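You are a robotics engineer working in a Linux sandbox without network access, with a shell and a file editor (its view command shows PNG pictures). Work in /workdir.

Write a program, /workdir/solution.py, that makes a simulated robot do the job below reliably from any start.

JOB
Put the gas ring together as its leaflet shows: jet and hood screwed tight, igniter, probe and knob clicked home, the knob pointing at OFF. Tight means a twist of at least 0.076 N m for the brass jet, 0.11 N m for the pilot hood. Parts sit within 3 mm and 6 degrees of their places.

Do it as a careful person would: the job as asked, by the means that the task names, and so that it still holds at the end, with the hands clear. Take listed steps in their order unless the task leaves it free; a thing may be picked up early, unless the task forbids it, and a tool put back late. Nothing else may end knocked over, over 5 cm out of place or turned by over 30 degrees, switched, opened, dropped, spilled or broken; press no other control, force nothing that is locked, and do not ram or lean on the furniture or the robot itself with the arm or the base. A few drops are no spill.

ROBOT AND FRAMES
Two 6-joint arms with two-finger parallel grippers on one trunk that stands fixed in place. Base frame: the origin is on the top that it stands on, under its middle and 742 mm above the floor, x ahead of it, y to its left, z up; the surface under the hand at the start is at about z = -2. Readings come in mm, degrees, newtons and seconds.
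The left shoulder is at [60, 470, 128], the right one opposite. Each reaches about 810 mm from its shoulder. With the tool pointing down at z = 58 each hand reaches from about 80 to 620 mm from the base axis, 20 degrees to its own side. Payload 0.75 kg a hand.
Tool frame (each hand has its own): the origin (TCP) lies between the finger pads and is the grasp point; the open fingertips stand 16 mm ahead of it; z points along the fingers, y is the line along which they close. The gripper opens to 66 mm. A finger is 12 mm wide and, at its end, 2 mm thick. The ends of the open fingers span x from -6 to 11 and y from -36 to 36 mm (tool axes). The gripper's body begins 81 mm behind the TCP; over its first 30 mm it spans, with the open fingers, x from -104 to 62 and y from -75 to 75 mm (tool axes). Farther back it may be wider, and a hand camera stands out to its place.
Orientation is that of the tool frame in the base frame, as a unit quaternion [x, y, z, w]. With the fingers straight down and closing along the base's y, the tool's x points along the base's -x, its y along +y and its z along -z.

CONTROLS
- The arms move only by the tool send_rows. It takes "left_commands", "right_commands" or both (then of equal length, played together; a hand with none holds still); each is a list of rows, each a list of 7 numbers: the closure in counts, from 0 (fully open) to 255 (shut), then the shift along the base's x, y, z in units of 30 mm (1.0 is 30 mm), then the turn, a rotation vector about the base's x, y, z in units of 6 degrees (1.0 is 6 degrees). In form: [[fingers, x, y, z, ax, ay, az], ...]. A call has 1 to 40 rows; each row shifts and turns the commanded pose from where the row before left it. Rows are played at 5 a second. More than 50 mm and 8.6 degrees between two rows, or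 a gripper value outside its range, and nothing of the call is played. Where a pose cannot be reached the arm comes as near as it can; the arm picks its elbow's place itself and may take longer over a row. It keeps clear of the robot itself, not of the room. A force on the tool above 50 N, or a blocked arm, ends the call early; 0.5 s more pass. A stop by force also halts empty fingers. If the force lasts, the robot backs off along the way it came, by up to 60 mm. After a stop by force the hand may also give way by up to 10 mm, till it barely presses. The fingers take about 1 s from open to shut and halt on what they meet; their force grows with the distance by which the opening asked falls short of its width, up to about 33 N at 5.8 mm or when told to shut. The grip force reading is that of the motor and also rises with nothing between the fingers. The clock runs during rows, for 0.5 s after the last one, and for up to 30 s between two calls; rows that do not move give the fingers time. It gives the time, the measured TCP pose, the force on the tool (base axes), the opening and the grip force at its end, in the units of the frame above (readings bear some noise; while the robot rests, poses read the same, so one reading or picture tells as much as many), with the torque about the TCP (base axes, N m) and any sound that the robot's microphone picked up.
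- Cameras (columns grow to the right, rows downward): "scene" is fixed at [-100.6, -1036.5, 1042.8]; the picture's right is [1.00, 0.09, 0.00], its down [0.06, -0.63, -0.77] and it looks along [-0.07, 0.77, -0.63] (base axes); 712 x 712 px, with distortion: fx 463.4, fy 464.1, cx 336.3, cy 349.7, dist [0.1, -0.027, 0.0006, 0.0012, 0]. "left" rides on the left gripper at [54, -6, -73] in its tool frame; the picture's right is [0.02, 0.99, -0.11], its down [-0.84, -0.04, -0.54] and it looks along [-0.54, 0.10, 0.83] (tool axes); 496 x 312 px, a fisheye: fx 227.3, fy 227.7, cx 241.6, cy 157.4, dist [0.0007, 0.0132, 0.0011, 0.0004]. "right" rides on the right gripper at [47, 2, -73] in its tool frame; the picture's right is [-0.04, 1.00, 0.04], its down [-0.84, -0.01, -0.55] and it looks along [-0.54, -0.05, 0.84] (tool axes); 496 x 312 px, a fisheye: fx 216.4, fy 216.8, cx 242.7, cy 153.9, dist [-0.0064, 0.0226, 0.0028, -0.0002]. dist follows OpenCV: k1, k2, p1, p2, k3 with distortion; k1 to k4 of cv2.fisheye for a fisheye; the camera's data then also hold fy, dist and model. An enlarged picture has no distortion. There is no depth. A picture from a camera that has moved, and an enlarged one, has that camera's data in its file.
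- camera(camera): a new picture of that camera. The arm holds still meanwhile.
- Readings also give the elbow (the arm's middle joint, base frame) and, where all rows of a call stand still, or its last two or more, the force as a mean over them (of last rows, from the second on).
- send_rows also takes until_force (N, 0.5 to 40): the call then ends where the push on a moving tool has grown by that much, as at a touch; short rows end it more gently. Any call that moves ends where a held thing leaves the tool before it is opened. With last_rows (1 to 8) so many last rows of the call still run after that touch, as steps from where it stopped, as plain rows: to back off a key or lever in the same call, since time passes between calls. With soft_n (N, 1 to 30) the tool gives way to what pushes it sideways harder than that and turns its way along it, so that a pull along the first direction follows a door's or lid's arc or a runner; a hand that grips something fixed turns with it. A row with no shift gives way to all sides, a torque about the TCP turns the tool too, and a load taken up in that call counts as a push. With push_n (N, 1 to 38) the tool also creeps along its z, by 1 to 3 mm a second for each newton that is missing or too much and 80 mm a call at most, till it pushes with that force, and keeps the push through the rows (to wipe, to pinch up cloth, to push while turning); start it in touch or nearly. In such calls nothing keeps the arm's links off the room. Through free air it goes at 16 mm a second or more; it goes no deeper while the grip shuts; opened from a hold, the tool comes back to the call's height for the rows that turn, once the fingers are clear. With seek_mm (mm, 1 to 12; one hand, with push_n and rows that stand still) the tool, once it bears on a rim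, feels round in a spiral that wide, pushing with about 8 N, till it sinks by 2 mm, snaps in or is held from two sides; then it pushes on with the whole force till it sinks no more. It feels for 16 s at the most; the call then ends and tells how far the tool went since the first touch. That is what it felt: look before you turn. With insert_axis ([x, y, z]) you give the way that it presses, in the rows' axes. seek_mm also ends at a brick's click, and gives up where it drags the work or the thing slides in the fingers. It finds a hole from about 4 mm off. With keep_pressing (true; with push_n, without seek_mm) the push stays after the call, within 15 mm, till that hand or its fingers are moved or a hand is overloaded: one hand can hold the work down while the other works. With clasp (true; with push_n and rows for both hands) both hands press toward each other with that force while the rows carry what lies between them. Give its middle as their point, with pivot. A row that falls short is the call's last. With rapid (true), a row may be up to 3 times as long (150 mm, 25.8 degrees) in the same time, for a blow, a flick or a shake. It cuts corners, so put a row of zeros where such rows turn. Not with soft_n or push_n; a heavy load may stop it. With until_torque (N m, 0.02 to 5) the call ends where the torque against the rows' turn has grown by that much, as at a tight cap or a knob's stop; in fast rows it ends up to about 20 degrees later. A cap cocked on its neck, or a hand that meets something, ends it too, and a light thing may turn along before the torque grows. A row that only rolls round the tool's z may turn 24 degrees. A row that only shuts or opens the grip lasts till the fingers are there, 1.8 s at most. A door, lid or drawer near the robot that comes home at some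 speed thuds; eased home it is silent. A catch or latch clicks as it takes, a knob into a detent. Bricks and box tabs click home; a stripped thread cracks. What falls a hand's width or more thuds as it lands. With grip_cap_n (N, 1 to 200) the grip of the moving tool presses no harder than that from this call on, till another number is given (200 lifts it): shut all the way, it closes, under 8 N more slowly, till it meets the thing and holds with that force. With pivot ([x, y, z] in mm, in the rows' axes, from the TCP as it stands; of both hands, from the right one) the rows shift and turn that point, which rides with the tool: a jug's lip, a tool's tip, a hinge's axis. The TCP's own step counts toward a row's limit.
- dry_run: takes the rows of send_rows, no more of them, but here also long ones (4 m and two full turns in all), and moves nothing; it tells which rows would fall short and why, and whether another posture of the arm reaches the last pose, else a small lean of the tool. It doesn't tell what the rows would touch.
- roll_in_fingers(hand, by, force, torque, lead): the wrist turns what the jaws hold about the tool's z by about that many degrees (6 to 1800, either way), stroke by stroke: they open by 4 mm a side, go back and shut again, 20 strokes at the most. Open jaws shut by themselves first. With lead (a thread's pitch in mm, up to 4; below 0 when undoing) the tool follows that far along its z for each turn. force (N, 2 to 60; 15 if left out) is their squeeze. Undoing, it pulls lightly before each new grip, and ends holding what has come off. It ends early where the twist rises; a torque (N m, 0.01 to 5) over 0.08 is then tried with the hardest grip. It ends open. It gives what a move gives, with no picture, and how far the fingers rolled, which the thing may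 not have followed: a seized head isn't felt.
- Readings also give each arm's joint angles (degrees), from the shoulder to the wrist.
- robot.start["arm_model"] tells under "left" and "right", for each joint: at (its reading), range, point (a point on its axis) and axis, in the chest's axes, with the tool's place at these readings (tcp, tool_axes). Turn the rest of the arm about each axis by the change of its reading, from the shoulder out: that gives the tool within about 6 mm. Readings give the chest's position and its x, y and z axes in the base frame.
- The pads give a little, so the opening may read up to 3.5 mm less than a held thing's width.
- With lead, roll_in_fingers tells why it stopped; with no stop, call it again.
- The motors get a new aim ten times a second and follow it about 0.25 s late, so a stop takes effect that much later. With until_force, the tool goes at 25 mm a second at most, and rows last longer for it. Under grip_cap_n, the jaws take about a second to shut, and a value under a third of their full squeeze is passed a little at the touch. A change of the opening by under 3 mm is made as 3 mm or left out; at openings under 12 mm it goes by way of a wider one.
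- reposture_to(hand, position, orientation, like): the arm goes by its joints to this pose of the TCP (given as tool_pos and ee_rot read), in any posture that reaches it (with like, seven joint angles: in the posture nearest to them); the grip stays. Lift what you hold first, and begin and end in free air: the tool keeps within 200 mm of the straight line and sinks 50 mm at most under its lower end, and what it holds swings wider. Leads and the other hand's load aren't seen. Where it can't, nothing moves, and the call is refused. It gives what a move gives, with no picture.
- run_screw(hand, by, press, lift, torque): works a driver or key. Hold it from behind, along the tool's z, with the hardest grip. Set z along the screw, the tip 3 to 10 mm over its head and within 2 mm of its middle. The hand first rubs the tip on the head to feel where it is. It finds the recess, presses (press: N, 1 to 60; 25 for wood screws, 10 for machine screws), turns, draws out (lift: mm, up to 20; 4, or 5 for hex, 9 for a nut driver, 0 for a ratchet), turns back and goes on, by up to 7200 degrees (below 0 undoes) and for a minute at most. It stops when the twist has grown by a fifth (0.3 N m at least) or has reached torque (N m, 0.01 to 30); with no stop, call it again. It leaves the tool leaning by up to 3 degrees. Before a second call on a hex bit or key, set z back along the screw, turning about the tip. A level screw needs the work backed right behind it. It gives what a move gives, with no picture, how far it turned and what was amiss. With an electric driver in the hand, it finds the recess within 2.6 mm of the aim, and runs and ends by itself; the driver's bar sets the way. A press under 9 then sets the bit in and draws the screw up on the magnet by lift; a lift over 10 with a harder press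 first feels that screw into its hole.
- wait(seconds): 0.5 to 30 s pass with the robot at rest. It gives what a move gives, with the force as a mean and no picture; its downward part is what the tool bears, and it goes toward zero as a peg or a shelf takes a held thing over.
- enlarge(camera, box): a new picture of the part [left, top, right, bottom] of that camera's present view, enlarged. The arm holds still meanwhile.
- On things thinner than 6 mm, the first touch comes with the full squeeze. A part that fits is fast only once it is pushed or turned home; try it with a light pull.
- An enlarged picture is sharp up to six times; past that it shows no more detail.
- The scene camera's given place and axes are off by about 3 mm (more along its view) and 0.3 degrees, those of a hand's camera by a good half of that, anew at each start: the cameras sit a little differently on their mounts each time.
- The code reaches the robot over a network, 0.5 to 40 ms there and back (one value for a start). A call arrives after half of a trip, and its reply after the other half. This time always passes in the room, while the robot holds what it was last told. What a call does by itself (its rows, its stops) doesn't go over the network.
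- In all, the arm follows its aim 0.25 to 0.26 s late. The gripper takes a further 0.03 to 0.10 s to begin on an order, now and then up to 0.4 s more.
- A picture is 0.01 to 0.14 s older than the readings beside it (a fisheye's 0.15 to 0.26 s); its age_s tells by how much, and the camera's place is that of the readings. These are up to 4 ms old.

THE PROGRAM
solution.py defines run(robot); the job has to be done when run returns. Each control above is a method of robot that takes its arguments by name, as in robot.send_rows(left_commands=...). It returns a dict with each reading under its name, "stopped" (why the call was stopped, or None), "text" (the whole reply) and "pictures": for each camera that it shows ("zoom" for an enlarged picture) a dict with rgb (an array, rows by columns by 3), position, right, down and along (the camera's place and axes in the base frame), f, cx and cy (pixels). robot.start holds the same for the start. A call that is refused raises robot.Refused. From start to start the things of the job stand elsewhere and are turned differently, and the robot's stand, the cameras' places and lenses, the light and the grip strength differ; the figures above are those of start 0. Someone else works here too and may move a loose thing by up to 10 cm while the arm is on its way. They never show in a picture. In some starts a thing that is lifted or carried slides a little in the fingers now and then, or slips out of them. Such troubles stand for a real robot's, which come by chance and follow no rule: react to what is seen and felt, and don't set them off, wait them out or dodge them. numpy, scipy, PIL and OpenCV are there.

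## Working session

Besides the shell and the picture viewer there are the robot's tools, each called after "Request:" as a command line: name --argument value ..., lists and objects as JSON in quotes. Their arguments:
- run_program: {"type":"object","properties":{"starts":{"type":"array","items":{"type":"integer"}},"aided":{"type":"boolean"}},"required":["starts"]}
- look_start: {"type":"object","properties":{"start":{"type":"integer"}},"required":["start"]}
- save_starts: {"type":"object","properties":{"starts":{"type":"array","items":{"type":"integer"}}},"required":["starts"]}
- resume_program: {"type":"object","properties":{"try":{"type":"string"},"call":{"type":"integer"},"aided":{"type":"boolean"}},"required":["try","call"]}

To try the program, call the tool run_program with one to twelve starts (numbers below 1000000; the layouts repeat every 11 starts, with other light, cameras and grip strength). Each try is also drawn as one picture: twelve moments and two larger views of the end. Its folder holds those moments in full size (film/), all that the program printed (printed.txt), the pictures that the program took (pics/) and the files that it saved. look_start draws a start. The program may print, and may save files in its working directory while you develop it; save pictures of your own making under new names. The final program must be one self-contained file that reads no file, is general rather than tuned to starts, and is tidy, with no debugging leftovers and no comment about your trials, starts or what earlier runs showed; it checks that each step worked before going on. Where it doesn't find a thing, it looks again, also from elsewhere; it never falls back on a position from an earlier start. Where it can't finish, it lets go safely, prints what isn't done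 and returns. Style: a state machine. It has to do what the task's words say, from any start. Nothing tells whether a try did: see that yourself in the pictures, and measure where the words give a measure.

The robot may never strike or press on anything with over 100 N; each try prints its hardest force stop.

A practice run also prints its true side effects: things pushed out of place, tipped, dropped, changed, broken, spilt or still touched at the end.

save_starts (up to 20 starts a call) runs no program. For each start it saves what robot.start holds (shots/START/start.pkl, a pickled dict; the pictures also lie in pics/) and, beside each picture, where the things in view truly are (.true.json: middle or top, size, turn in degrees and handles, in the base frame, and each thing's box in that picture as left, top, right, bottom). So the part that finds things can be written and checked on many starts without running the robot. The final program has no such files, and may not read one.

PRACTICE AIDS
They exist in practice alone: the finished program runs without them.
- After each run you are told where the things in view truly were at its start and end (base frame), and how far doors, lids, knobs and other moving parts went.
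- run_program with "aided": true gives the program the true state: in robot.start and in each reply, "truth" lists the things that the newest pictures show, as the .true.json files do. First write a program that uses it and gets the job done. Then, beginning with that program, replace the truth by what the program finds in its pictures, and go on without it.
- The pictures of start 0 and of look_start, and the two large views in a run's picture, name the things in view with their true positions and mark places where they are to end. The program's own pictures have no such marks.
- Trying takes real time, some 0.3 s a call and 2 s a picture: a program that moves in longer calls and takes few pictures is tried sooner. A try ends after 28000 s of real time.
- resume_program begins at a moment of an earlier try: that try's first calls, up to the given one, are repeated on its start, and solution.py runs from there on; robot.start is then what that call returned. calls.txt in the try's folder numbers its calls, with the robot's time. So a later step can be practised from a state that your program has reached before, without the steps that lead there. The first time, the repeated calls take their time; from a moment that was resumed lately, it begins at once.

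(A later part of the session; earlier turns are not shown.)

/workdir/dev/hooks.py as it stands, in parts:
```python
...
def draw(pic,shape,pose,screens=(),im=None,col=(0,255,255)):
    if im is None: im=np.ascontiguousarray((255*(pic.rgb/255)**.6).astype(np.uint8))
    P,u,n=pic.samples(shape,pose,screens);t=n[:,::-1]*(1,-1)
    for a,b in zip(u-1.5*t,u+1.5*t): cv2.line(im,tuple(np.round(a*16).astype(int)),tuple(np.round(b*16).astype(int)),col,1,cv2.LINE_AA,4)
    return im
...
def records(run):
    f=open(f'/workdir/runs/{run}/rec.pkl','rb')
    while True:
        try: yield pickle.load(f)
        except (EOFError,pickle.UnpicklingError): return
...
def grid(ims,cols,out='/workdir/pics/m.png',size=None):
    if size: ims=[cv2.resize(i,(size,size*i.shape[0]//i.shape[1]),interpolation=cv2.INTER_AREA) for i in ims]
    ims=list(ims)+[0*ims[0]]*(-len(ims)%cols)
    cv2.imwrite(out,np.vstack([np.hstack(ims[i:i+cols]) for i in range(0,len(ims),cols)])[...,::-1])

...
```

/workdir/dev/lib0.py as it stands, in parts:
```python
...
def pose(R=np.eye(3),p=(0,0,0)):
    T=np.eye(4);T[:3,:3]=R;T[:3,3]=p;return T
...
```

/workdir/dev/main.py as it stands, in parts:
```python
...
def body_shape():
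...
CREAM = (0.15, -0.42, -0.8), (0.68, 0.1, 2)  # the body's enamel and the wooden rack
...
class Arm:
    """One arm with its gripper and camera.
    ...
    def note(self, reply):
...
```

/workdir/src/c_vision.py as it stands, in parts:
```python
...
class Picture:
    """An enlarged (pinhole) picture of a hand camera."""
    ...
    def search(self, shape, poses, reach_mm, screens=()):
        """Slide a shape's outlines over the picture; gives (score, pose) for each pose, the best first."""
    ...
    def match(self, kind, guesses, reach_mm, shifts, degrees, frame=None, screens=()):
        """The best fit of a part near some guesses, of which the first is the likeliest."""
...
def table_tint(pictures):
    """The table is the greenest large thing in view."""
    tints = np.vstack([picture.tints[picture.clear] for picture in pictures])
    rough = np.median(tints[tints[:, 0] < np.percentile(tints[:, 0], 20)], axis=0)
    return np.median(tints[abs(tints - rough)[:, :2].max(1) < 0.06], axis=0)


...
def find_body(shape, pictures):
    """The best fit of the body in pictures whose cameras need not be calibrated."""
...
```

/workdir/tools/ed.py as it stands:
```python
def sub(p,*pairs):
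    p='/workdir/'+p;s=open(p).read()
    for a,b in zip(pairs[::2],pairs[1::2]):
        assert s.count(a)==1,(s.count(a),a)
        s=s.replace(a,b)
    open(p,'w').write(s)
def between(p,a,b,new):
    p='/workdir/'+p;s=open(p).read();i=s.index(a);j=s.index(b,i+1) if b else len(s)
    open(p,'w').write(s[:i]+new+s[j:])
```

Request:
run_program --starts '[22,24,25,27,29,30,1002,1005,1007,1010,1011,1001]'

```text
start 22: the program ran to its end; ended at 1701 s after 1639 calls; force stops 0; side effects: none; picture: runs/033_start22/film.png
truly, at the start (base frame, mm): gas ring body middle [250.0, 175.0, 25.0], turned -174.0 degrees; air collar middle [467.0, 501.0, 17.0], turned -120.0 degrees; burner dish middle [293.0, 440.0, 10.0], turned 9.0 degrees; burner cross middle [438.0, 374.0, 20.0], turned -86.0 degrees; burner head middle [425.0, 232.0, 7.0], turned 129.0 degrees; burner head middle [564.0, 435.0, 7.0], turned 26.0 degrees; burner head middle [127.0, -34.0, 7.0], turned -96.0 degrees; burner head middle [445.0, 92.0, 7.0], turned -91.0 degrees; pan support middle [343.0, -123.0, 49.0], turned -74.0 degrees; pan support middle [388.0, -110.0, 49.0], turned -74.0 degrees; pan support middle [433.0, -97.0, 49.0], turned -74.0 degrees; pan support middle [477.0, -84.0, 49.0], turned -74.0 degrees; brass jet middle [214.0, -37.0, 6.0], turned 117.0 degrees; pilot hood middle [456.0, 181.0, 5.0], turned -119.0 degrees; spark igniter middle [401.0, -210.0, 33.0], turned -13.0 degrees; flame probe middle [464.0, -195.0, 33.0], turned -4.0 degrees
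truly, at the end (base frame, mm): gas ring body middle [249.0, 176.0, 25.0], turned -174.0 degrees; air collar middle [281.0, 188.0, 54.0], turned 98.0 degrees; burner dish middle [281.0, 187.0, 41.0], turned 1.0 degrees; burner cross middle [281.0, 188.0, 85.0], turned -84.0 degrees; burner head middle [285.0, 150.0, 93.0], turned 77.0 degrees; burner head middle [319.0, 192.0, 93.0], turned -76.0 degrees; burner head middle [276.0, 225.0, 93.0], turned -177.0 degrees; burner head middle [243.0, 183.0, 93.0], turned -83.0 degrees; pan support middle [220.0, 236.0, 73.0], turned 141.0 degrees; pan support middle [329.0, 248.0, 73.0], turned 51.0 degrees; pan support middle [342.0, 139.0, 73.0], turned -39.0 degrees; pan support middle [233.0, 127.0, 73.0], turned -129.0 degrees; brass jet middle [281.0, 188.0, 52.0], turned -105.0 degrees; pilot hood middle [281.0, 188.0, 106.0], turned 116.0 degrees; spark igniter middle [300.0, 212.0, 65.0], turned -140.0 degrees; flame probe middle [257.0, 207.0, 65.0], turned -20.0 degrees
> finish 1638 1695.6 2839
The gas ring is assembled.

start 24: the program ran to its end; ended at 1687 s after 1649 calls; force stops 0; side effects: none; picture: runs/033_start24/film.png
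truly, at the start (base frame, mm): gas ring body middle [246.0, 96.0, 18.0], turned 87.0 degrees; air collar middle [240.0, 343.0, 9.0], turned 47.0 degrees; burner dish middle [302.0, 493.0, 2.0], turned 61.0 degrees; burner cross middle [506.0, 434.0, 12.0], turned 135.0 degrees; burner head middle [407.0, 153.0, -1.0], turned -64.0 degrees; burner head middle [432.0, 267.0, -1.0], turned 100.0 degrees; burner head middle [490.0, 278.0, -1.0], turned -155.0 degrees; burner head middle [494.0, 178.0, -1.0], turned -50.0 degrees; pan support middle [331.0, -142.0, 42.0], turned -90.0 degrees; pan support middle [378.0, -142.0, 42.0], turned -90.0 degrees; pan support middle [425.0, -141.0, 42.0], turned -90.0 degrees; pan support middle [472.0, -141.0, 42.0], turned -90.0 degrees; brass jet middle [204.0, -133.0, -2.0], turned 15.0 degrees; pilot hood middle [86.0, 33.0, -3.0], turned -137.0 degrees; spark igniter middle [364.0, -224.0, 27.0], turned -90.0 degrees; flame probe middle [443.0, -198.0, 25.0], turned 78.0 degrees
truly, at the end (base frame, mm): gas ring body middle [246.0, 97.0, 18.0], turned 87.0 degrees; air collar middle [252.0, 63.0, 47.0], turned -5.0 degrees; burner dish middle [252.0, 63.0, 34.0], turned -15.0 degrees; burner cross middle [252.0, 63.0, 78.0], turned 86.0 degrees; burner head middle [291.0, 61.0, 86.0], turned 115.0 degrees; burner head middle [214.0, 65.0, 86.0], turned 64.0 degrees; burner head middle [250.0, 25.0, 86.0], turned 96.0 degrees; burner head middle [255.0, 101.0, 86.0], turned -172.0 degrees; pan support middle [311.0, 115.0, 66.0], turned 42.0 degrees; pan support middle [199.0, 122.0, 66.0], turned 132.0 degrees; pan support middle [303.0, 5.0, 66.0], turned -48.0 degrees; pan support middle [193.0, 11.0, 66.0],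 turned -138.0 degrees; brass jet middle [252.0, 63.0, 45.0], turned 21.0 degrees; pilot hood middle [252.0, 63.0, 99.0], turned 8.0 degrees; spark igniter middle [272.0, 40.0, 57.0], turned -48.0 degrees; flame probe middle [275.0, 84.0, 57.0], turned 67.0 degrees
> finish 1648 1680.8 2756
The gas ring is assembled.

start 25: the program ran to its end; ended at 1069 s after 965 calls; force stops 0; side effects: none; picture: runs/033_start25/film.png
truly, at the start (base frame, mm): gas ring body middle [217.0, 177.0, 23.0], turned 84.0 degrees; air collar middle [483.0, 529.0, 14.0], turned 162.0 degrees; burner dish middle [254.0, 463.0, 6.0], turned 70.0 degrees; burner cross middle [447.0, 420.0, 17.0], turned -104.0 degrees; burner head middle [416.0, 243.0, 4.0], turned 58.0 degrees; burner head middle [112.0, -73.0, 4.0], turned 59.0 degrees; burner head middle [473.0, 53.0, 4.0], turned 10.0 degrees; burner head middle [428.0, 325.0, 4.0], turned -95.0 degrees; pan support middle [291.0, -116.0, 47.0], turned 21.0 degrees; pan support middle [338.0, -86.0, 47.0], turned -80.0 degrees; pan support middle [385.0, -77.0, 47.0], turned -80.0 degrees; pan support middle [433.0, -69.0, 47.0], turned -80.0 degrees; brass jet middle [179.0, -31.0, 2.0], turned 47.0 degrees; pilot hood middle [375.0, 167.0, 2.0], turned 68.0 degrees; spark igniter middle [331.0, -157.0, 30.0], turned 19.0 degrees; flame probe middle [414.0, -158.0, 32.0], turned -80.0 degrees
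truly, at the end (base frame, mm): gas ring body middle [216.0, 178.0, 23.0], turned 84.0 degrees; air collar middle [221.0, 144.0, 52.0], turned 83.0 degrees; burner dish middle [221.0, 142.0, 39.0], turned 0.0 degrees; burner cross middle [221.0, 143.0, 84.0], turned 172.0 degrees; burner head middle [260.0, 139.0, 92.0], turned -137.0 degrees; burner head middle [116.0, -43.0, 9.0], turned 128.0 degrees; burner head middle [226.0, 183.0, 92.0], turned 15.0 degrees; burner head middle [216.0, 105.0, 92.0], turned 143.0 degrees; pan support middle [290.0, -116.0, 47.0], turned 21.0 degrees; pan support middle [337.0, -86.0, 47.0], turned -81.0 degrees; pan support middle [385.0, -78.0, 47.0], turned -81.0 degrees; pan support middle [432.0, -70.0, 47.0], turned -81.0 degrees; brass jet middle [221.0, 143.0, 50.0], turned -146.0 degrees; pilot hood middle [375.0, 167.0, 2.0], turned 68.0 degrees; spark igniter middle [241.0, 119.0, 63.0], turned 22.0 degrees; flame probe middle [246.0, 163.0, 63.0], turned -25.0 degrees
> finish 964 1048.7 1954
Not done: head, hood, support, support, support, support, knob.

start 27: the program ran to its end; ended at 2239 s after 2322 calls; force stops 0; side effects: none; picture: runs/033_start27/film.png
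truly, at the start (base frame, mm): gas ring body middle [327.0, 125.0, 22.0], turned -85.0 degrees; air collar middle [437.0, 369.0, 14.0], turned 107.0 degrees; burner dish middle [234.0, 389.0, 6.0], turned -106.0 degrees; burner cross middle [545.0, 429.0, 17.0], turned 164.0 degrees; burner head middle [486.0, 235.0, 4.0], turned -164.0 degrees; burner head middle [143.0, -88.0, 4.0], turned 148.0 degrees; burner head middle [476.0, 78.0, 4.0], turned -73.0 degrees; burner head middle [226.0, -138.0, 4.0], turned -145.0 degrees; pan support middle [329.0, -121.0, 46.0], turned -97.0 degrees; pan support middle [375.0, -127.0, 46.0], turned -97.0 degrees; pan support middle [421.0, -133.0, 46.0], turned -97.0 degrees; pan support middle [466.0, -139.0, 46.0], turned -97.0 degrees; brass jet middle [184.0, 91.0, 3.0], turned 22.0 degrees; pilot hood middle [137.0, 1.0, 2.0], turned 98.0 degrees; spark igniter middle [350.0, -206.0, 31.0], turned -97.0 degrees; flame probe middle [419.0, -189.0, 29.0], turned 46.0 degrees
truly, at the end (base frame, mm): gas ring body middle [327.0, 124.0, 22.0], turned -85.0 degrees; air collar middle [316.0, 156.0, 51.0], turned 5.0 degrees; burner dish middle [317.0, 156.0, 38.0], turned -94.0 degrees; burner cross middle [316.0, 157.0, 81.0], turned 5.0 degrees; burner head middle [319.0, 119.0, 89.0], turned 90.0 degrees; burner head middle [278.0, 153.0, 89.0], turned -41.0 degrees; burner head middle [312.0, 194.0, 89.0], turned -69.0 degrees; burner head middle [353.0, 160.0, 89.0], turned 49.0 degrees; pan support middle [376.0, 107.0, 69.0], turned -40.0 degrees; pan support middle [268.0, 97.0, 69.0], turned -130.0 degrees; pan support middle [366.0, 215.0, 69.0], turned 50.0 degrees; pan support middle [257.0, 205.0, 69.0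], turned 140.0 degrees; brass jet middle [316.0, 156.0, 49.0], turned 80.0 degrees; pilot hood middle [316.0, 157.0, 102.0], turned 45.0 degrees; spark igniter middle [293.0, 176.0, 61.0], turned -138.0 degrees; flame probe middle [297.0, 132.0, 61.0], turned 39.0 degrees
> finish 2320 2228.8 3568
The gas ring is assembled.

start 29: the program ran to its end; ended at 1661 s after 1662 calls; force stops 0; side effects: none; picture: runs/033_start29/film.png
truly, at the start (base frame, mm): gas ring body middle [232.0, 142.0, 24.0], turned -96.0 degrees; air collar middle [414.0, 455.0, 15.0], turned 95.0 degrees; burner dish middle [248.0, 400.0, 7.0], turned -80.0 degrees; burner cross middle [479.0, 385.0, 18.0], turned -97.0 degrees; burner head middle [437.0, 203.0, 5.0], turned -101.0 degrees; burner head middle [479.0, 168.0, 5.0], turned -51.0 degrees; burner head middle [457.0, 58.0, 5.0], turned -75.0 degrees; burner head middle [132.0, -285.0, 5.0], turned -55.0 degrees; pan support middle [295.0, -139.0, 48.0], turned -92.0 degrees; pan support middle [343.0, -141.0, 48.0], turned -92.0 degrees; pan support middle [391.0, -143.0, 48.0], turned -92.0 degrees; pan support middle [439.0, -145.0, 48.0], turned -92.0 degrees; brass jet middle [201.0, -187.0, 3.0], turned 173.0 degrees; pilot hood middle [491.0, -225.0, 3.0], turned 93.0 degrees; spark igniter middle [325.0, -225.0, 33.0], turned -92.0 degrees; flame probe middle [423.0, -215.0, 31.0], turned -34.0 degrees
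truly, at the end (base frame, mm): gas ring body middle [232.0, 142.0, 24.0], turned -96.0 degrees; air collar middle [227.0, 177.0, 53.0], turned -7.0 degrees; burner dish middle [227.0, 176.0, 40.0], turned -87.0 degrees; burner cross middle [227.0, 177.0, 85.0], turned 84.0 degrees; burner head middle [188.0, 182.0, 93.0], turned -33.0 degrees; burner head middle [223.0, 138.0, 93.0], turned -154.0 degrees; burner head middle [231.0, 216.0, 93.0], turned -55.0 degrees; burner head middle [266.0, 173.0, 93.0], turned -61.0 degrees; pan support middle [165.0, 127.0, 73.0], turned -141.0 degrees; pan support middle [278.0, 115.0, 73.0], turned -51.0 degrees; pan support middle [291.0, 227.0, 74.0], turned 39.0 degrees; pan support middle [176.0, 239.0, 73.0], turned 129.0 degrees; brass jet middle [227.0, 177.0, 52.0], turned -13.0 degrees; pilot hood middle [227.0, 177.0, 107.0], turned 4.0 degrees; spark igniter middle [207.0, 202.0, 64.0], turned -143.0 degrees; flame probe middle [202.0, 157.0, 64.0], turned -77.0 degrees
> finish 1661 1655.0 2843
The gas ring is assembled.

start 30: the program ran to its end; ended at 637 s after 642 calls; force stops 0; side effects: none; picture: runs/033_start30/film.png
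truly, at the start (base frame, mm): gas ring body middle [231.0, 63.0, 20.0], turned -178.0 degrees; air collar middle [552.0, 465.0, 12.0], turned 19.0 degrees; burner dish middle [253.0, 372.0, 4.0], turned -88.0 degrees; burner cross middle [446.0, 357.0, 14.0], turned -82.0 degrees; burner head middle [148.0, -99.0, 1.0], turned -82.0 degrees; burner head middle [425.0, 175.0, 1.0], turned -69.0 degrees; burner head middle [538.0, -157.0, 1.0], turned -70.0 degrees; burner head middle [497.0, 260.0, 1.0], turned 97.0 degrees; pan support middle [284.0, -171.0, 45.0], turned -83.0 degrees; pan support middle [333.0, -165.0, 45.0], turned -83.0 degrees; pan support middle [381.0, -159.0, 45.0], turned -83.0 degrees; pan support middle [429.0, -153.0, 45.0], turned -83.0 degrees; brass jet middle [197.0, -87.0, 0.0], turned -170.0 degrees; pilot hood middle [408.0, -12.0, -1.0], turned -152.0 degrees; spark igniter middle [329.0, -252.0, 30.0], turned -83.0 degrees; flame probe middle [406.0, -242.0, 30.0], turned -83.0 degrees
truly, at the end (base frame, mm): gas ring body middle [231.0, 62.0, 20.0], turned -178.0 degrees; air collar middle [552.0, 465.0, 12.0], turned 19.0 degrees; burner dish middle [253.0, 372.0, 4.0], turned -88.0 degrees; burner cross middle [446.0, 357.0, 14.0], turned -82.0 degrees; burner head middle [148.0, -99.0, 1.0], turned -82.0 degrees; burner head middle [425.0, 175.0, 1.0], turned -69.0 degrees; burner head middle [497.0, 260.0, 1.0], turned 97.0 degrees; pan support middle [284.0, -171.0, 45.0], turned -83.0 degrees; pan support middle [333.0, -165.0, 45.0], turned -83.0 degrees; pan support middle [381.0, -159.0, 45.0], turned -83.0 degrees; pan support middle [429.0, -153.0, 45.0], turned -83.0 degrees; brass jet middle [265.0,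 71.0, 49.0], turned 88.0 degrees; pilot hood middle [408.0, -12.0, -1.0], turned -152.0 degrees; spark igniter middle [329.0, -252.0, 30.0], turned -83.0 degrees; flame probe middle [406.0, -242.0, 30.0], turned -83.0 degrees; gas knob middle [434.0, 59.0, 3.0], turned -98.0 degrees
> finish 641 631.3 1575
Not done: igniter, probe, collar, dish, cross, head, head, head, head, hood, support, support, support, support, knob.

start 1002: the program ran to its end; ended at 377 s after 547 calls; force stops 0; side effects: none; picture: runs/033_start1002/film.png
truly, at the start (base frame, mm): gas ring body middle [115.0, 240.0, 20.0], turned 8.0 degrees; air collar middle [411.0, 596.0, 11.0], turned 152.0 degrees; burner dish middle [226.0, 563.0, 3.0], turned 110.0 degrees; burner cross middle [517.0, 574.0, 14.0], turned -82.0 degrees; burner head middle [442.0, 387.0, 1.0], turned 19.0 degrees; burner head middle [339.0, 244.0, 1.0], turned 8.0 degrees; burner head middle [256.0, -25.0, 1.0], turned -100.0 degrees; burner head middle [361.0, 310.0, 1.0], turned 82.0 degrees; pan support middle [333.0, 1.0, 45.0], turned -90.0 degrees; pan support middle [382.0, 1.0, 45.0], turned -90.0 degrees; pan support middle [431.0, 2.0, 45.0], turned -90.0 degrees; pan support middle [480.0, 2.0, 45.0], turned -90.0 degrees; brass jet middle [112.0, 16.0, -1.0], turned -18.0 degrees; pilot hood middle [389.0, 406.0, -1.0], turned -10.0 degrees; spark igniter middle [367.0, -85.0, 30.0], turned -90.0 degrees; flame probe middle [446.0, -85.0, 30.0], turned -90.0 degrees
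truly, at the end (base frame, mm): gas ring body middle [115.0, 240.0, 20.0], turned 8.0 degrees; air collar middle [411.0, 596.0, 11.0], turned 152.0 degrees; burner dish middle [226.0, 563.0, 3.0], turned 110.0 degrees; burner cross middle [517.0, 574.0, 14.0], turned -82.0 degrees; burner head middle [442.0, 387.0, 1.0], turned 19.0 degrees; burner head middle [339.0, 244.0, 1.0], turned 8.0 degrees; burner head middle [256.0, -25.0, 1.0], turned -100.0 degrees; burner head middle [361.0, 310.0, 1.0], turned 82.0 degrees; pan support middle [333.0, 1.0, 45.0], turned -90.0 degrees; pan support middle [382.0, 1.0, 45.0], turned -90.0 degrees; pan support middle [431.0, 2.0, 45.0], turned -90.0 degrees; pan support middle [480.0, 2.0, 45.0], turned -90.0 degrees; brass jet middle [112.0, 16.0, -1.0], turned -18.0 degrees; pilot hood middle [389.0, 406.0, -1.0], turned -10.0 degrees; spark igniter middle [367.0, -85.0, 30.0], turned -90.0 degrees; flame probe middle [446.0, -85.0, 30.0], turned -90.0 degrees
> finish 546 366.1 744
Not done: jet, igniter, probe, collar, dish, cross, head, head, head, head, hood, support, support, support, support, knob.

start 1005: the program ran to its end; ended at 908 s after 727 calls; force stops 0; side effects: none; picture: runs/033_start1005/film.png
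truly, at the start (base frame, mm): gas ring body middle [224.0, 129.0, 22.0], turned 169.0 degrees; air collar middle [520.0, 468.0, 14.0], turned -158.0 degrees; burner dish middle [256.0, 448.0, 6.0], turned 19.0 degrees; burner cross middle [426.0, 399.0, 17.0], turned -88.0 degrees; burner head middle [161.0, -172.0, 4.0], turned -19.0 degrees; burner head middle [438.0, 230.0, 4.0], turned -98.0 degrees; burner head middle [455.0, 162.0, 4.0], turned -74.0 degrees; burner head middle [466.0, 64.0, 4.0], turned -97.0 degrees; pan support middle [270.0, -82.0, 47.0], turned -93.0 degrees; pan support middle [318.0, -85.0, 47.0], turned -93.0 degrees; pan support middle [366.0, -87.0, 47.0], turned -93.0 degrees; pan support middle [414.0, -89.0, 47.0], turned -93.0 degrees; brass jet middle [166.0, -84.0, 2.0], turned -79.0 degrees; pilot hood middle [451.0, 304.0, 2.0], turned -42.0 degrees; spark igniter middle [300.0, -169.0, 32.0], turned -93.0 degrees; flame probe middle [368.0, -196.0, 30.0], turned 70.0 degrees
truly, at the end (base frame, mm): gas ring body middle [224.0, 129.0, 22.0], turned 169.0 degrees; air collar middle [520.0, 468.0, 14.0], turned -158.0 degrees; burner dish middle [256.0, 448.0, 6.0], turned 19.0 degrees; burner cross middle [426.0, 399.0, 17.0], turned -88.0 degrees; burner head middle [161.0, -172.0, 4.0], turned -19.0 degrees; burner head middle [438.0, 230.0, 4.0], turned -98.0 degrees; burner head middle [455.0, 162.0, 4.0], turned -74.0 degrees; burner head middle [466.0, 64.0, 4.0], turned -97.0 degrees; pan support middle [270.0, -92.0, 47.0], turned -91.0 degrees; pan support middle [318.0, -92.0, 47.0], turned -91.0 degrees; pan support middle [367.0, -94.0, 47.0], turned -91.0 degrees; pan support middle [415.0, -95.0, 47.0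], turned -91.0 degrees; brass jet middle [259.0, 131.0, 50.0], turned 33.0 degrees; pilot hood middle [451.0, 304.0, 2.0], turned -42.0 degrees; spark igniter middle [303.0, -138.0, 8.0], turned 10.0 degrees; flame probe middle [371.0, -204.0, 30.0], turned 71.0 degrees
> finish 726 872.4 1781
Not done: igniter, probe, collar, dish, cross, head, head, head, head, hood, support, support, support, support, knob.

start 1007: the program ran to its end; ended at 649 s after 563 calls; force stops 0; side effects: none; picture: runs/033_start1007/film.png
truly, at the start (base frame, mm): gas ring body middle [318.0, 59.0, 26.0], turned -103.0 degrees; air collar middle [522.0, 411.0, 17.0], turned 34.0 degrees; burner dish middle [316.0, 347.0, 10.0], turned 170.0 degrees; burner cross middle [467.0, 280.0, 20.0], turned -96.0 degrees; burner head middle [499.0, 195.0, 7.0], turned 74.0 degrees; burner head middle [514.0, 146.0, 7.0], turned -84.0 degrees; burner head middle [503.0, -34.0, 7.0], turned 2.0 degrees; burner head middle [518.0, 36.0, 7.0], turned -76.0 degrees; pan support middle [302.0, -182.0, 50.0], turned -93.0 degrees; pan support middle [349.0, -185.0, 50.0], turned -93.0 degrees; pan support middle [396.0, -187.0, 50.0], turned -93.0 degrees; pan support middle [443.0, -189.0, 50.0], turned -93.0 degrees; brass jet middle [137.0, -43.0, 6.0], turned 33.0 degrees; pilot hood middle [212.0, -187.0, 5.0], turned 120.0 degrees; spark igniter middle [324.0, -289.0, 33.0], turned -66.0 degrees; flame probe middle [408.0, -250.0, 33.0], turned 156.0 degrees
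truly, at the end (base frame, mm): gas ring body middle [317.0, 58.0, 26.0], turned -103.0 degrees; air collar middle [522.0, 411.0, 17.0], turned 34.0 degrees; burner dish middle [316.0, 347.0, 10.0], turned 170.0 degrees; burner cross middle [467.0, 280.0, 20.0], turned -96.0 degrees; burner head middle [499.0, 195.0, 7.0], turned 74.0 degrees; burner head middle [514.0, 146.0, 7.0], turned -84.0 degrees; burner head middle [503.0, -34.0, 7.0], turned 2.0 degrees; burner head middle [518.0, 36.0, 7.0], turned -76.0 degrees; pan support middle [302.0, -182.0, 50.0], turned -93.0 degrees; pan support middle [349.0, -185.0, 50.0], turned -93.0 degrees; pan support middle [396.0, -187.0, 50.0], turned -93.0 degrees; pan support middle [443.0, -189.0, 50.0], turned -93.0 degrees; brass jet middle [317.0, 92.0, 53.0], turned 43.0 degrees; pilot hood middle [212.0, -187.0, 5.0], turned 120.0 degrees; spark igniter middle [300.0, 118.0, 65.0], turned -46.0 degrees; flame probe middle [414.0, -210.0, 12.0], turned -22.0 degrees
> finish 561 636.2 1531
Not done: probe, collar, dish, cross, head, head, head, head, hood, support, support, support, support, knob.

start 1010: the program ran to its end; ended at 1720 s after 1437 calls; force stops 0; side effects: none; picture: runs/033_start1010/film.png
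truly, at the start (base frame, mm): gas ring body middle [241.0, 151.0, 23.0], turned -175.0 degrees; air collar middle [183.0, 349.0, 15.0], turned -82.0 degrees; burner dish middle [327.0, 363.0, 7.0], turned 17.0 degrees; burner cross middle [486.0, 438.0, 18.0], turned 111.0 degrees; burner head middle [594.0, 433.0, 5.0], turned -86.0 degrees; burner head middle [195.0, -152.0, 5.0], turned 118.0 degrees; burner head middle [460.0, 332.0, 5.0], turned 81.0 degrees; burner head middle [345.0, -34.0, 5.0], turned -95.0 degrees; pan support middle [305.0, -130.0, 48.0], turned -87.0 degrees; pan support middle [353.0, -127.0, 48.0], turned -87.0 degrees; pan support middle [401.0, -124.0, 48.0], turned -87.0 degrees; pan support middle [449.0, -122.0, 48.0], turned -87.0 degrees; brass jet middle [164.0, -11.0, 3.0], turned 1.0 degrees; pilot hood middle [433.0, 153.0, 3.0], turned 126.0 degrees; spark igniter middle [405.0, -202.0, 31.0], turned 88.0 degrees; flame probe middle [352.0, -185.0, 31.0], turned 29.0 degrees
truly, at the end (base frame, mm): gas ring body middle [241.0, 150.0, 23.0], turned -175.0 degrees; air collar middle [273.0, 162.0, 53.0], turned 5.0 degrees; burner dish middle [274.0, 162.0, 40.0], turned -22.0 degrees; burner cross middle [272.0, 162.0, 84.0], turned 96.0 degrees; burner head middle [233.0, 158.0, 93.0], turned -76.0 degrees; burner head middle [311.0, 166.0, 93.0], turned 158.0 degrees; burner head middle [268.0, 201.0, 93.0], turned -7.0 degrees; burner head middle [405.0, -28.0, 5.0], turned -93.0 degrees; pan support middle [305.0, -129.0, 48.0], turned -87.0 degrees; pan support middle [353.0, -127.0, 48.0], turned -87.0 degrees; pan support middle [401.0, -124.0, 48.0], turned -87.0 degrees; pan support middle [449.0, -122.0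, 48.0], turned -87.0 degrees; brass jet middle [273.0, 162.0, 51.0], turned -24.0 degrees; spark igniter middle [294.0, 186.0, 63.0], turned 125.0 degrees; flame probe middle [249.0, 182.0, 63.0], turned 21.0 degrees; gas knob middle [475.0, 62.0, 7.0], turned 5.0 degrees
> finish 1436 1688.5 2512
Not done: head, hood, support, support, support, support, knob.

start 1011: the program ran to its end; ended at 915 s after 665 calls; force stops 0; side effects: ring igniter was dropped, not set down; picture: runs/033_start1011/film.png
truly, at the start (base frame, mm): gas ring body middle [307.0, 137.0, 27.0], turned -83.0 degrees; air collar middle [419.0, 510.0, 18.0], turned -154.0 degrees; burner dish middle [269.0, 420.0, 10.0], turned -20.0 degrees; burner cross middle [438.0, 369.0, 21.0], turned -70.0 degrees; burner head middle [395.0, 447.0, 8.0], turned -82.0 degrees; burner head middle [473.0, 270.0, 8.0], turned -102.0 degrees; burner head middle [461.0, 190.0, 8.0], turned -112.0 degrees; burner head middle [505.0, 115.0, 8.0], turned -103.0 degrees; pan support middle [352.0, -82.0, 53.0], turned -88.0 degrees; pan support middle [402.0, -81.0, 53.0], turned -88.0 degrees; pan support middle [451.0, -79.0, 53.0], turned -88.0 degrees; pan support middle [501.0, -77.0, 53.0], turned -88.0 degrees; brass jet middle [122.0, 42.0, 6.0], turned 51.0 degrees; pilot hood middle [179.0, -296.0, 6.0], turned 77.0 degrees; spark igniter middle [452.0, -155.0, 35.0], turned -48.0 degrees; flame probe middle [382.0, -146.0, 35.0], turned -131.0 degrees
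truly, at the end (base frame, mm): gas ring body middle [307.0, 137.0, 27.0], turned -83.0 degrees; air collar middle [419.0, 510.0, 18.0], turned -154.0 degrees; burner dish middle [269.0, 420.0, 10.0], turned -20.0 degrees; burner cross middle [438.0, 369.0, 21.0], turned -70.0 degrees; burner head middle [395.0, 447.0, 8.0], turned -82.0 degrees; burner head middle [473.0, 270.0, 8.0], turned -102.0 degrees; burner head middle [461.0, 190.0, 8.0], turned -112.0 degrees; burner head middle [505.0, 115.0, 8.0], turned -103.0 degrees; pan support middle [352.0, -82.0, 53.0], turned -88.0 degrees; pan support middle [402.0, -81.0, 53.0], turned -88.0 degrees; pan support middle [451.0, -79.0, 53.0], turned -88.0 degrees; pan support middle [501.0, -77.0, 53.0], turned -88.0 degrees; brass jet middle [294.0, 171.0, 56.0], turned -77.0 degrees; pilot hood middle [179.0, -296.0, 6.0], turned 77.0 degrees; spark igniter middle [435.0, -141.0, 12.0], turned -124.0 degrees; flame probe middle [382.0, -146.0, 35.0], turned -131.0 degrees
> finish 664 883.3 1745
Not done: igniter, probe, collar, dish, cross, head, head, head, head, hood, support, support, support, support, knob.

start 1001: the program ran to its end; ended at 2708 s after 1990 calls; force stops 0; side effects: none; picture: runs/033_start1001/film.png
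truly, at the start (base frame, mm): gas ring body middle [251.0, 175.0, 25.0], turned -174.0 degrees; air collar middle [467.0, 501.0, 17.0], turned -120.0 degrees; burner dish middle [293.0, 439.0, 10.0], turned 9.0 degrees; burner cross middle [438.0, 374.0, 20.0], turned -86.0 degrees; burner head middle [425.0, 232.0, 7.0], turned 129.0 degrees; burner head middle [564.0, 435.0, 7.0], turned 26.0 degrees; burner head middle [127.0, -34.0, 7.0], turned -96.0 degrees; burner head middle [445.0, 92.0, 7.0], turned -91.0 degrees; pan support middle [343.0, -123.0, 49.0], turned -74.0 degrees; pan support middle [388.0, -110.0, 49.0], turned -74.0 degrees; pan support middle [433.0, -97.0, 49.0], turned -74.0 degrees; pan support middle [477.0, -85.0, 49.0], turned -74.0 degrees; brass jet middle [214.0, -37.0, 6.0], turned 117.0 degrees; pilot hood middle [456.0, 181.0, 5.0], turned -119.0 degrees; spark igniter middle [401.0, -210.0, 33.0], turned -13.0 degrees; flame probe middle [464.0, -195.0, 33.0], turned -4.0 degrees
truly, at the end (base frame, mm): gas ring body middle [250.0, 175.0, 25.0], turned -174.0 degrees; air collar middle [282.0, 187.0, 54.0], turned 96.0 degrees; burner dish middle [282.0, 187.0, 41.0], turned -3.0 degrees; burner cross middle [282.0, 187.0, 85.0], turned -83.0 degrees; burner head middle [244.0, 182.0, 93.0], turned 145.0 degrees; burner head middle [286.0, 149.0, 93.0], turned 45.0 degrees; burner head middle [277.0, 225.0, 93.0], turned -175.0 degrees; burner head middle [441.0, 115.0, 7.0], turned 137.0 degrees; pan support middle [343.0, -123.0, 49.0], turned -74.0 degrees; pan support middle [388.0, -110.0, 49.0], turned -74.0 degrees; pan support middle [432.0, -97.0, 49.0], turned -74.0 degrees; pan support middle [477.0, -84.0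, 49.0], turned -74.0 degrees; brass jet middle [281.0, 187.0, 52.0], turned -134.0 degrees; pilot hood middle [456.0, 181.0, 5.0], turned -119.0 degrees; spark igniter middle [301.0, 211.0, 65.0], turned -154.0 degrees; flame probe middle [257.0, 206.0, 65.0], turned 10.0 degrees

-
```

```bash
cd /workdir; cat > tools/ev.py <<'E'
import sys,re
for r in sys.argv[1:]:
    print('==',r);last='';name='';tries=0
    for l in open(f'/workdir/runs/{r}/log.txt'):
        l=re.sub(r' +',' ',l.rstrip())
        if l.startswith('> '):
            last=l.split()[2]
            if l.split()[1] in('search','recover','survey','repair'): print(l.split()[1],last,end='; ')
            if l.split()[1]=='seat': tries=0
        elif l.startswith('PLAN'):
            w=l.split();print(('\n'+w[1]+':' if w[1]!=name else ''),f'{w[5]}{w[4]}>{w[7][:2]}{w[8][0]}/{w[10]}',end=' ');name=w[1]
        elif l.startswith(' SEAT'):
            tries+=1
            if tries>1: print(f'try{tries}@{last}',end=' ')
        elif l.startswith(' CHECK'): print('ok',end=' ')
        elif re.match(r'[a-z_]+: |DROP|Traceback|\w+Error',l) or re.match(r' \[\d+ ',l) and "['heard: snap']" not in l: print('{'+l.strip()[:130]+'}',end=' ')
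    print()
E
python3 tools/ev.py 033_start22 033_start24 033_start25 033_start27 033_start29 033_start30 033_start1002; grep calibrated runs/033_start1002/log.txt
```

```text
== 033_start22
survey 0; 
jet: L0.4>0T/0  L0.8>0T/1  L0.8>0T/1  L0.8>0T/1 ok 
igniter: R6.0>NoF/0  L0.0>1T/1 ok 
probe: R6.4>NoF/0  L0.4>2T/1 ok 
collar: L2.8>3T/9 ok 
dish: L0.0>4T/0 ok 
cross: L0.5>5T/1 ok 
head: L1.5>9T/1 ok  L0.4>6T/1 ok  L0.5>7T/2 ok  L3.0>8T/10 ok 
hood: L3.0>10T/0  L3.4>10T/0  L3.4>10T/0  L3.4>10T/0  L6.0>10T/1 ok 
support: R9.9>11F/18  L0.0>14T/0 ok  R10.0>11F/19  L0.0>13T/0 ok  R10.5>12T/41 ok  R3.6>11T/19  R3.7>11T/20  R3.4>11T/17 ok 
knob: L3.3>15T/10 search 1553;  L0.0>15T/0  L0.0>15T/0 ok 
== 033_start24
survey 0; 
jet: R1.2>0T/0  L0.8>0T/1  L0.8>0T/1  L0.8>0T/0 ok 
igniter: R0.1>1T/0 ok 
probe: R3.6>2T/20 ok 
collar: L1.5>3T/1 ok 
dish: L0.0>4T/0 ok 
cross: L0.5>5T/1 ok 
head: L1.5>9T/1 ok  L0.4>8T/1 ok  L0.5>7T/1 ok  L0.5>6T/2 ok 
hood: L2.6>10T/0 {[893 send_rows] ["left hand out of reach, approached as far as the arm can: row 1 (row 1: the arm would meet the robot's body; sho} {[894 send_rows] ["left hand out of reach, approached as far as the arm can: row 1 (row 1: the arm would meet the robot's body; sho} {[895 send_rows] ["left hand out of reach, approached as far as the arm can: row 1 (row 1: the arm would meet the robot's body; sho} {[896 send_rows] ["left hand out of reach, approached as far as the arm can: row 1 (row 1: the arm would meet the robot's body; sho} {[897 send_rows] ["left hand out of reach, approached as far as the arm can: row 1 (row 1: the arm would meet the robot's body; sho} {[898 send_rows] ["left hand out of reach, approached as far as the arm can: row 1 (row 1: the arm would meet the robot's body; sho} {take: the fingers missed the hood}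  L4.2>10T/0 {[911 send_rows] ["left hand out of reach, approached as far as the arm can: row 1 (row 1: the arm would meet the robot's body; sho} {[912 send_rows] ["left hand out of reach, approached as far as the arm can: row 1 (row 1: the arm would meet the robot's body; sho} {[913 send_rows] ["left hand out of reach, approached as far as the arm can: row 1 (row 1: the arm would meet the robot's body; sho} {[914 send_rows] ["left hand out of reach, approached as far as the arm can: row 1 (row 1: the arm would meet the robot's body; sho} {[915 send_rows] ["left hand out of reach, approached as far as the arm can: row 1 (row 1: the arm would meet the robot's body; sho} {take: the fingers missed the hood}  L5.8>10T/0 {[929 send_rows] ["left hand out of reach, approached as far as the arm can: row 1 (row 1: the arm would meet the robot's body; sho} {[930 send_rows] ["left hand out of reach, approached as far as the arm can: row 1 (row 1: the arm would meet the robot's body; sho} {[931 send_rows] ["left hand out of reach, approached as far as the arm can: row 1 (row 1: the arm would meet the robot's body; sho} {[932 send_rows] ["left hand out of reach, approached as far as the arm can: row 1 (row 1: the arm would meet the robot's body; sho} {[933 send_rows] ["left hand out of reach, approached as far as the arm can: row 1 (row 1: the arm would meet the robot's body; sho} {[934 send_rows] ["left hand out of reach, approached as far as the arm can: row 1 (row 1: the arm would meet the robot's body; sho} {[935 send_rows] ["left hand out of reach, approached as far as the arm can: row 1 (row 1: the arm would meet the robot's body; sho} {take: the fingers missed the hood}  L7.3>10T/0 {[948 send_rows] ["left hand out of reach, approached as far as the arm can: row 1 (row 1: the arm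 would meet the robot's body; sho} {[949 send_rows] ["left hand out of reach, approached as far as the arm can: row 1 (row 1: the arm would meet the robot's body; sho} {[950 send_rows] ["left hand out of reach, approached as far as the arm can: row 1 (row 1: the arm would meet the robot's body; sho} {[951 send_rows] ["left hand out of reach, approached as far as the arm can: row 1 (row 1: the arm would meet the robot's body; sho} {[952 send_rows] ["left hand out of reach, approached as far as the arm can: row 1 (row 1: the arm would meet the robot's body; sho} {take: the fingers missed the hood}  L8.8>10T/0 {[965 send_rows] ["left hand out of reach, approached as far as the arm can: row 1 (row 1: the arm would meet the robot's body; sho} {[966 send_rows] ["left hand out of reach, approached as far as the arm can: row 1 (row 1: the arm would meet the robot's body; sho} {[967 send_rows] ["left hand out of reach, approached as far as the arm can: row 1 (row 1: the arm would meet the robot's body; sho} {[968 send_rows] ["left hand out of reach, approached as far as the arm can: row 1 (row 1: the arm would meet the robot's body; sho} {[969 send_rows] ["left hand out of reach, approached as far as the arm can: row 1 (row 1: the arm would meet the robot's body; sho} {[970 send_rows] ["left hand out of reach, approached as far as the arm can: row 1 (row 1: the arm would meet the robot's body; sho} {take: the fingers missed the hood}  L8.8>NoF/10  L1.5>10T/1  L1.9>10T/0  L2.0>10T/1  L4.5>10T/1 ok 
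support: R6.5>12F/2  L0.0>11T/0 ok  R5.1>12F/3  L0.0>14T/0 ok  R1.5>12T/2 ok  R0.1>13T/3 ok 
knob: L0.0>15T/0  L0.0>15T/0 ok 
== 033_start25
survey 0; 
jet: L0.4>0T/0  L0.8>0T/0  L0.8>0T/1  L0.8>0T/1 ok 
igniter: R2.7>1T/20 ok 
probe: R6.4>NoF/0  L0.4>2T/1 ok 
collar: L1.5>3T/0 ok 
dish: L0.0>4T/0 ok 
cross: L0.5>5T/2 ok 
head: L1.6>9T/1 ok  L0.5>8T/2 ok  L0.8>6T/1 {[824 send_rows] ['stopped in row 6 (left hand): the held thing left the tool; the commanded pose is now the measured one']} {carry: the left arm was stopped: stopped in row 6 (left hand): the held thing left the tool; the commanded pose is now the measure} recover 824; search 825;  L1.0>6T/2 ok  R29.1>NoF/39  L9.9>7T/41 search 940; {plan: no way is left to get the head to its seat} 
== 033_start27
survey 0; {calibrate: too few pictures show the body} recover 183; survey 183; 
jet: L0.4>0T/0  L0.8>0T/1  L0.8>0T/1  L0.8>0T/0 ok 
igniter: R6.0>NoF/0  L0.0>1T/1 ok 
probe: R4.5>2T/20 {seat: the probe did not go into its seat} recover 710; {carry: the right hand did not get to its place} recover 716;  L0.4>2T/0 search 749; {[757 send_rows] ['left hand out of reach, approached as far as the arm can: row 3 (row 3: joint 6 at its end (1 is at the shoulder} {[758 send_rows] ['left hand out of reach, approached as far as the arm can: row 1 (row 1: joint 6 at its end (1 is at the shoulder} {search: the left hand did not get to its place} recover 758; {[760 send_rows] ['left hand out of reach, approached as far as the arm can: row 1 (row 1: joint 6 at its end (1 is at the shoulder} {[761 send_rows] ['left hand out of reach, approached as far as the arm can: row 1 (row 1: joint 6 at its end (1 is at the shoulder} survey 764; survey 861;  L0.4>2T/0 try2@1000 ok 
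collar: L3.0>3T/0 ok 
dish: L0.0>4T/0 ok 
cross: L0.4>5T/1 ok 
head: L1.6>9T/1 ok  L0.5>6T/2 ok  L1.0>8T/2 ok  L2.9>7T/19 ok 
hood: L1.5>10T/0  L3.4>10T/1  L3.4>10T/1  L4.5>10T/0  L4.5>10T/1 ok 
support: R6.4>14F/10  L0.0>13T/0 ok  R7.4>14F/9  L0.0>12T/0 ok  R11.0>11T/42  R10.7>11T/40 try2@1979 try3@1979 try4@1979 try5@1979 try6@1979 ok  R0.8>14T/6 ok 
knob: R5.4>15T/20  L4.2>15T/20 ok 
== 033_start29
survey 0; 
jet: R6.4>NoF/0  L0.4>0T/0  L0.8>0T/1  L0.8>0T/0  L0.8>0T/1 ok 
igniter: R6.0>NoF/0  L0.0>1T/0 ok 
probe: R5.2>2T/20 ok 
collar: L3.0>3T/8 ok 
dish: L0.0>4T/0 ok 
cross: L0.5>5T/2 ok 
head: L1.5>9T/1 ok  L0.5>6T/1 ok  L0.5>8T/2 ok  R6.4>NoF/1  L0.4>7T/1 ok 
hood: R7.5>NoF/1  L1.5>10T/1  L3.0>10T/1  L3.0>10T/0  L3.0>10T/0 ok 
support: R7.5>14F/9  L0.0>13T/0 ok  R7.7>14F/12  L0.0>12T/0 ok  R8.3>11T/49 ok  R2.1>14T/10 ok 
knob: R1.5>15T/10 ok 
== 033_start30
survey 0; {calibrate: too few pictures show the body} recover 176; survey 176; {calibrate: too few pictures show the body} recover 268; survey 268; 
jet: L1.0>0T/1  L0.9>0T/3  L0.8>0T/1  L0.8>0T/1  L0.9>0T/2 ok {plan: no way is left to get the igniter to its seat} 
== 033_start1002
survey 0; {survey: the gas ring's body is not in sight} recover 182; survey 182; {survey: the gas ring's body is not in sight} recover 364; survey 364; {survey: the gas ring's body is not in sight} recover 546; 
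```

```bash
cd /workdir && python3 - <<'E'
import sys; sys.path.insert(0,'tools')
from ed import *
sub('tools/ev.py',"        elif re.match(r'[a-z_]+: ","        elif 'out of reach' in l: print('R:'+re.search(r'\\(row \\d+: (.{0,28})',l)[1][-9:],end=' ')\n        elif re.match(r'[a-z_]+: ","[:130]","[:90]")
E
grep -h calibrated runs/033_start*/log.txt | cut -c1-150 | awk 'NR%2==1'; cd dev; cat > t5.py <<'E'
from hooks import *
class Rb:
    def __init__(s,start): s.start=start
def survey_pics(run,upto):
    P=[]
    for i,(name,k,r) in enumerate(records(run)):
        if i==0: arms=[Arm(Rb(r),'left'),Arm(Rb(r),'right')]
        elif name=='enlarge': P.append(Picture(r['pictures']['zoom'],arms[k['camera']=='right']))
        else:
            for a in arms: a.note(r)
        if i>=upto: break
    for a in arms:
        if any(p.arm is a for p in P): a.table_tint=table_tint([p for p in P if p.arm is a][:40])
    return arms,P
if __name__=='__main__':
    arms,P=survey_pics('033_start1002',62);print(arms[0].table_tint)
    f=find_body(body_shape(),P[::4]);print(f.score,f.pose[:3,3])
    ims=[]
    for p in P[::4]:
        t=p.tints-p.arm.table_tint;m=((t>CREAM[0])&(t<CREAM[1])).all(-1)&p.clear
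        im=p.rgb.copy();im[::3,::3][m]=(255,0,0);ims.append(draw(p,body_shape(),f.pose,im=im))
    grid(ims,4,size=310)
E
python3 t5.py
```

```text
   calibrated [1.   0.48] [0.71 0.71 0.72 0.71 0.72 0.72 0.71 0.71 0.76 0.76 0.77 0.78 0.77 0.74 0.72 0.78]
   calibrated [1.04 0.54] [0.71 0.74 0.69 0.71 0.72 0.72 0.71 0.72 0.74 0.74 0.76 0.74 0.77 0.75 0.76 0.74]
   calibrated [1.01 0.5 ] [0.73 0.7  0.74 0.75 0.75 0.75 0.73 0.77 0.76 0.76 0.74 0.76 0.75 0.75 0.78 0.76]
   calibrated [1.02 0.57] [0.73 0.72 0.76 0.73 0.73 0.72 0.77 0.76 0.77 0.76 0.77 0.77 0.75 0.72 0.76 0.74]
   calibrated [1.06 0.46] [0.76 0.76 0.76 0.78 0.76 0.76 0.75 0.75 0.73 0.72 0.74 0.74 0.74 0.71 0.71 0.73]
   calibrated [0.99 0.58] [0.79 0.76 0.78 0.76 0.78 0.75 0.77 0.76 0.7  0.73 0.76 0.76 0.76 0.72 0.72 0.72]
   calibrated [1.01 0.56] [0.72 0.7  0.74 0.74 0.7  0.72 0.72 0.72 0.76 0.79 0.77 0.78 0.77 0.78 0.75 0.78]
   calibrated [1.03 0.56] [0.75 0.42 0.76 0.75 0.77 0.79 0.36 0.76 0.77 0.76 0.77 0.78 0.77 0.76 0.76 0.77]
   calibrated [0.99 0.96] [0.74 0.75 0.74 0.74 0.73 0.71 0.74 0.74 0.73 0.72 0.71 0.72 0.68 0.73 0.69 0.74]
   calibrated [1.03 0.52] [0.72 0.76 0.75 0.75 0.75 0.74 0.72 0.76 0.77 0.74 0.74 0.74 0.72 0.75 0.72 0.77]
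   calibrated [1.04 0.35] [0.76 0.78 0.75 0.79 0.76 0.75 0.74 0.77]
[-0.07 -0.16  4.79]
0.47813478965652023 [ 343.89 -344.68   53.08]
```

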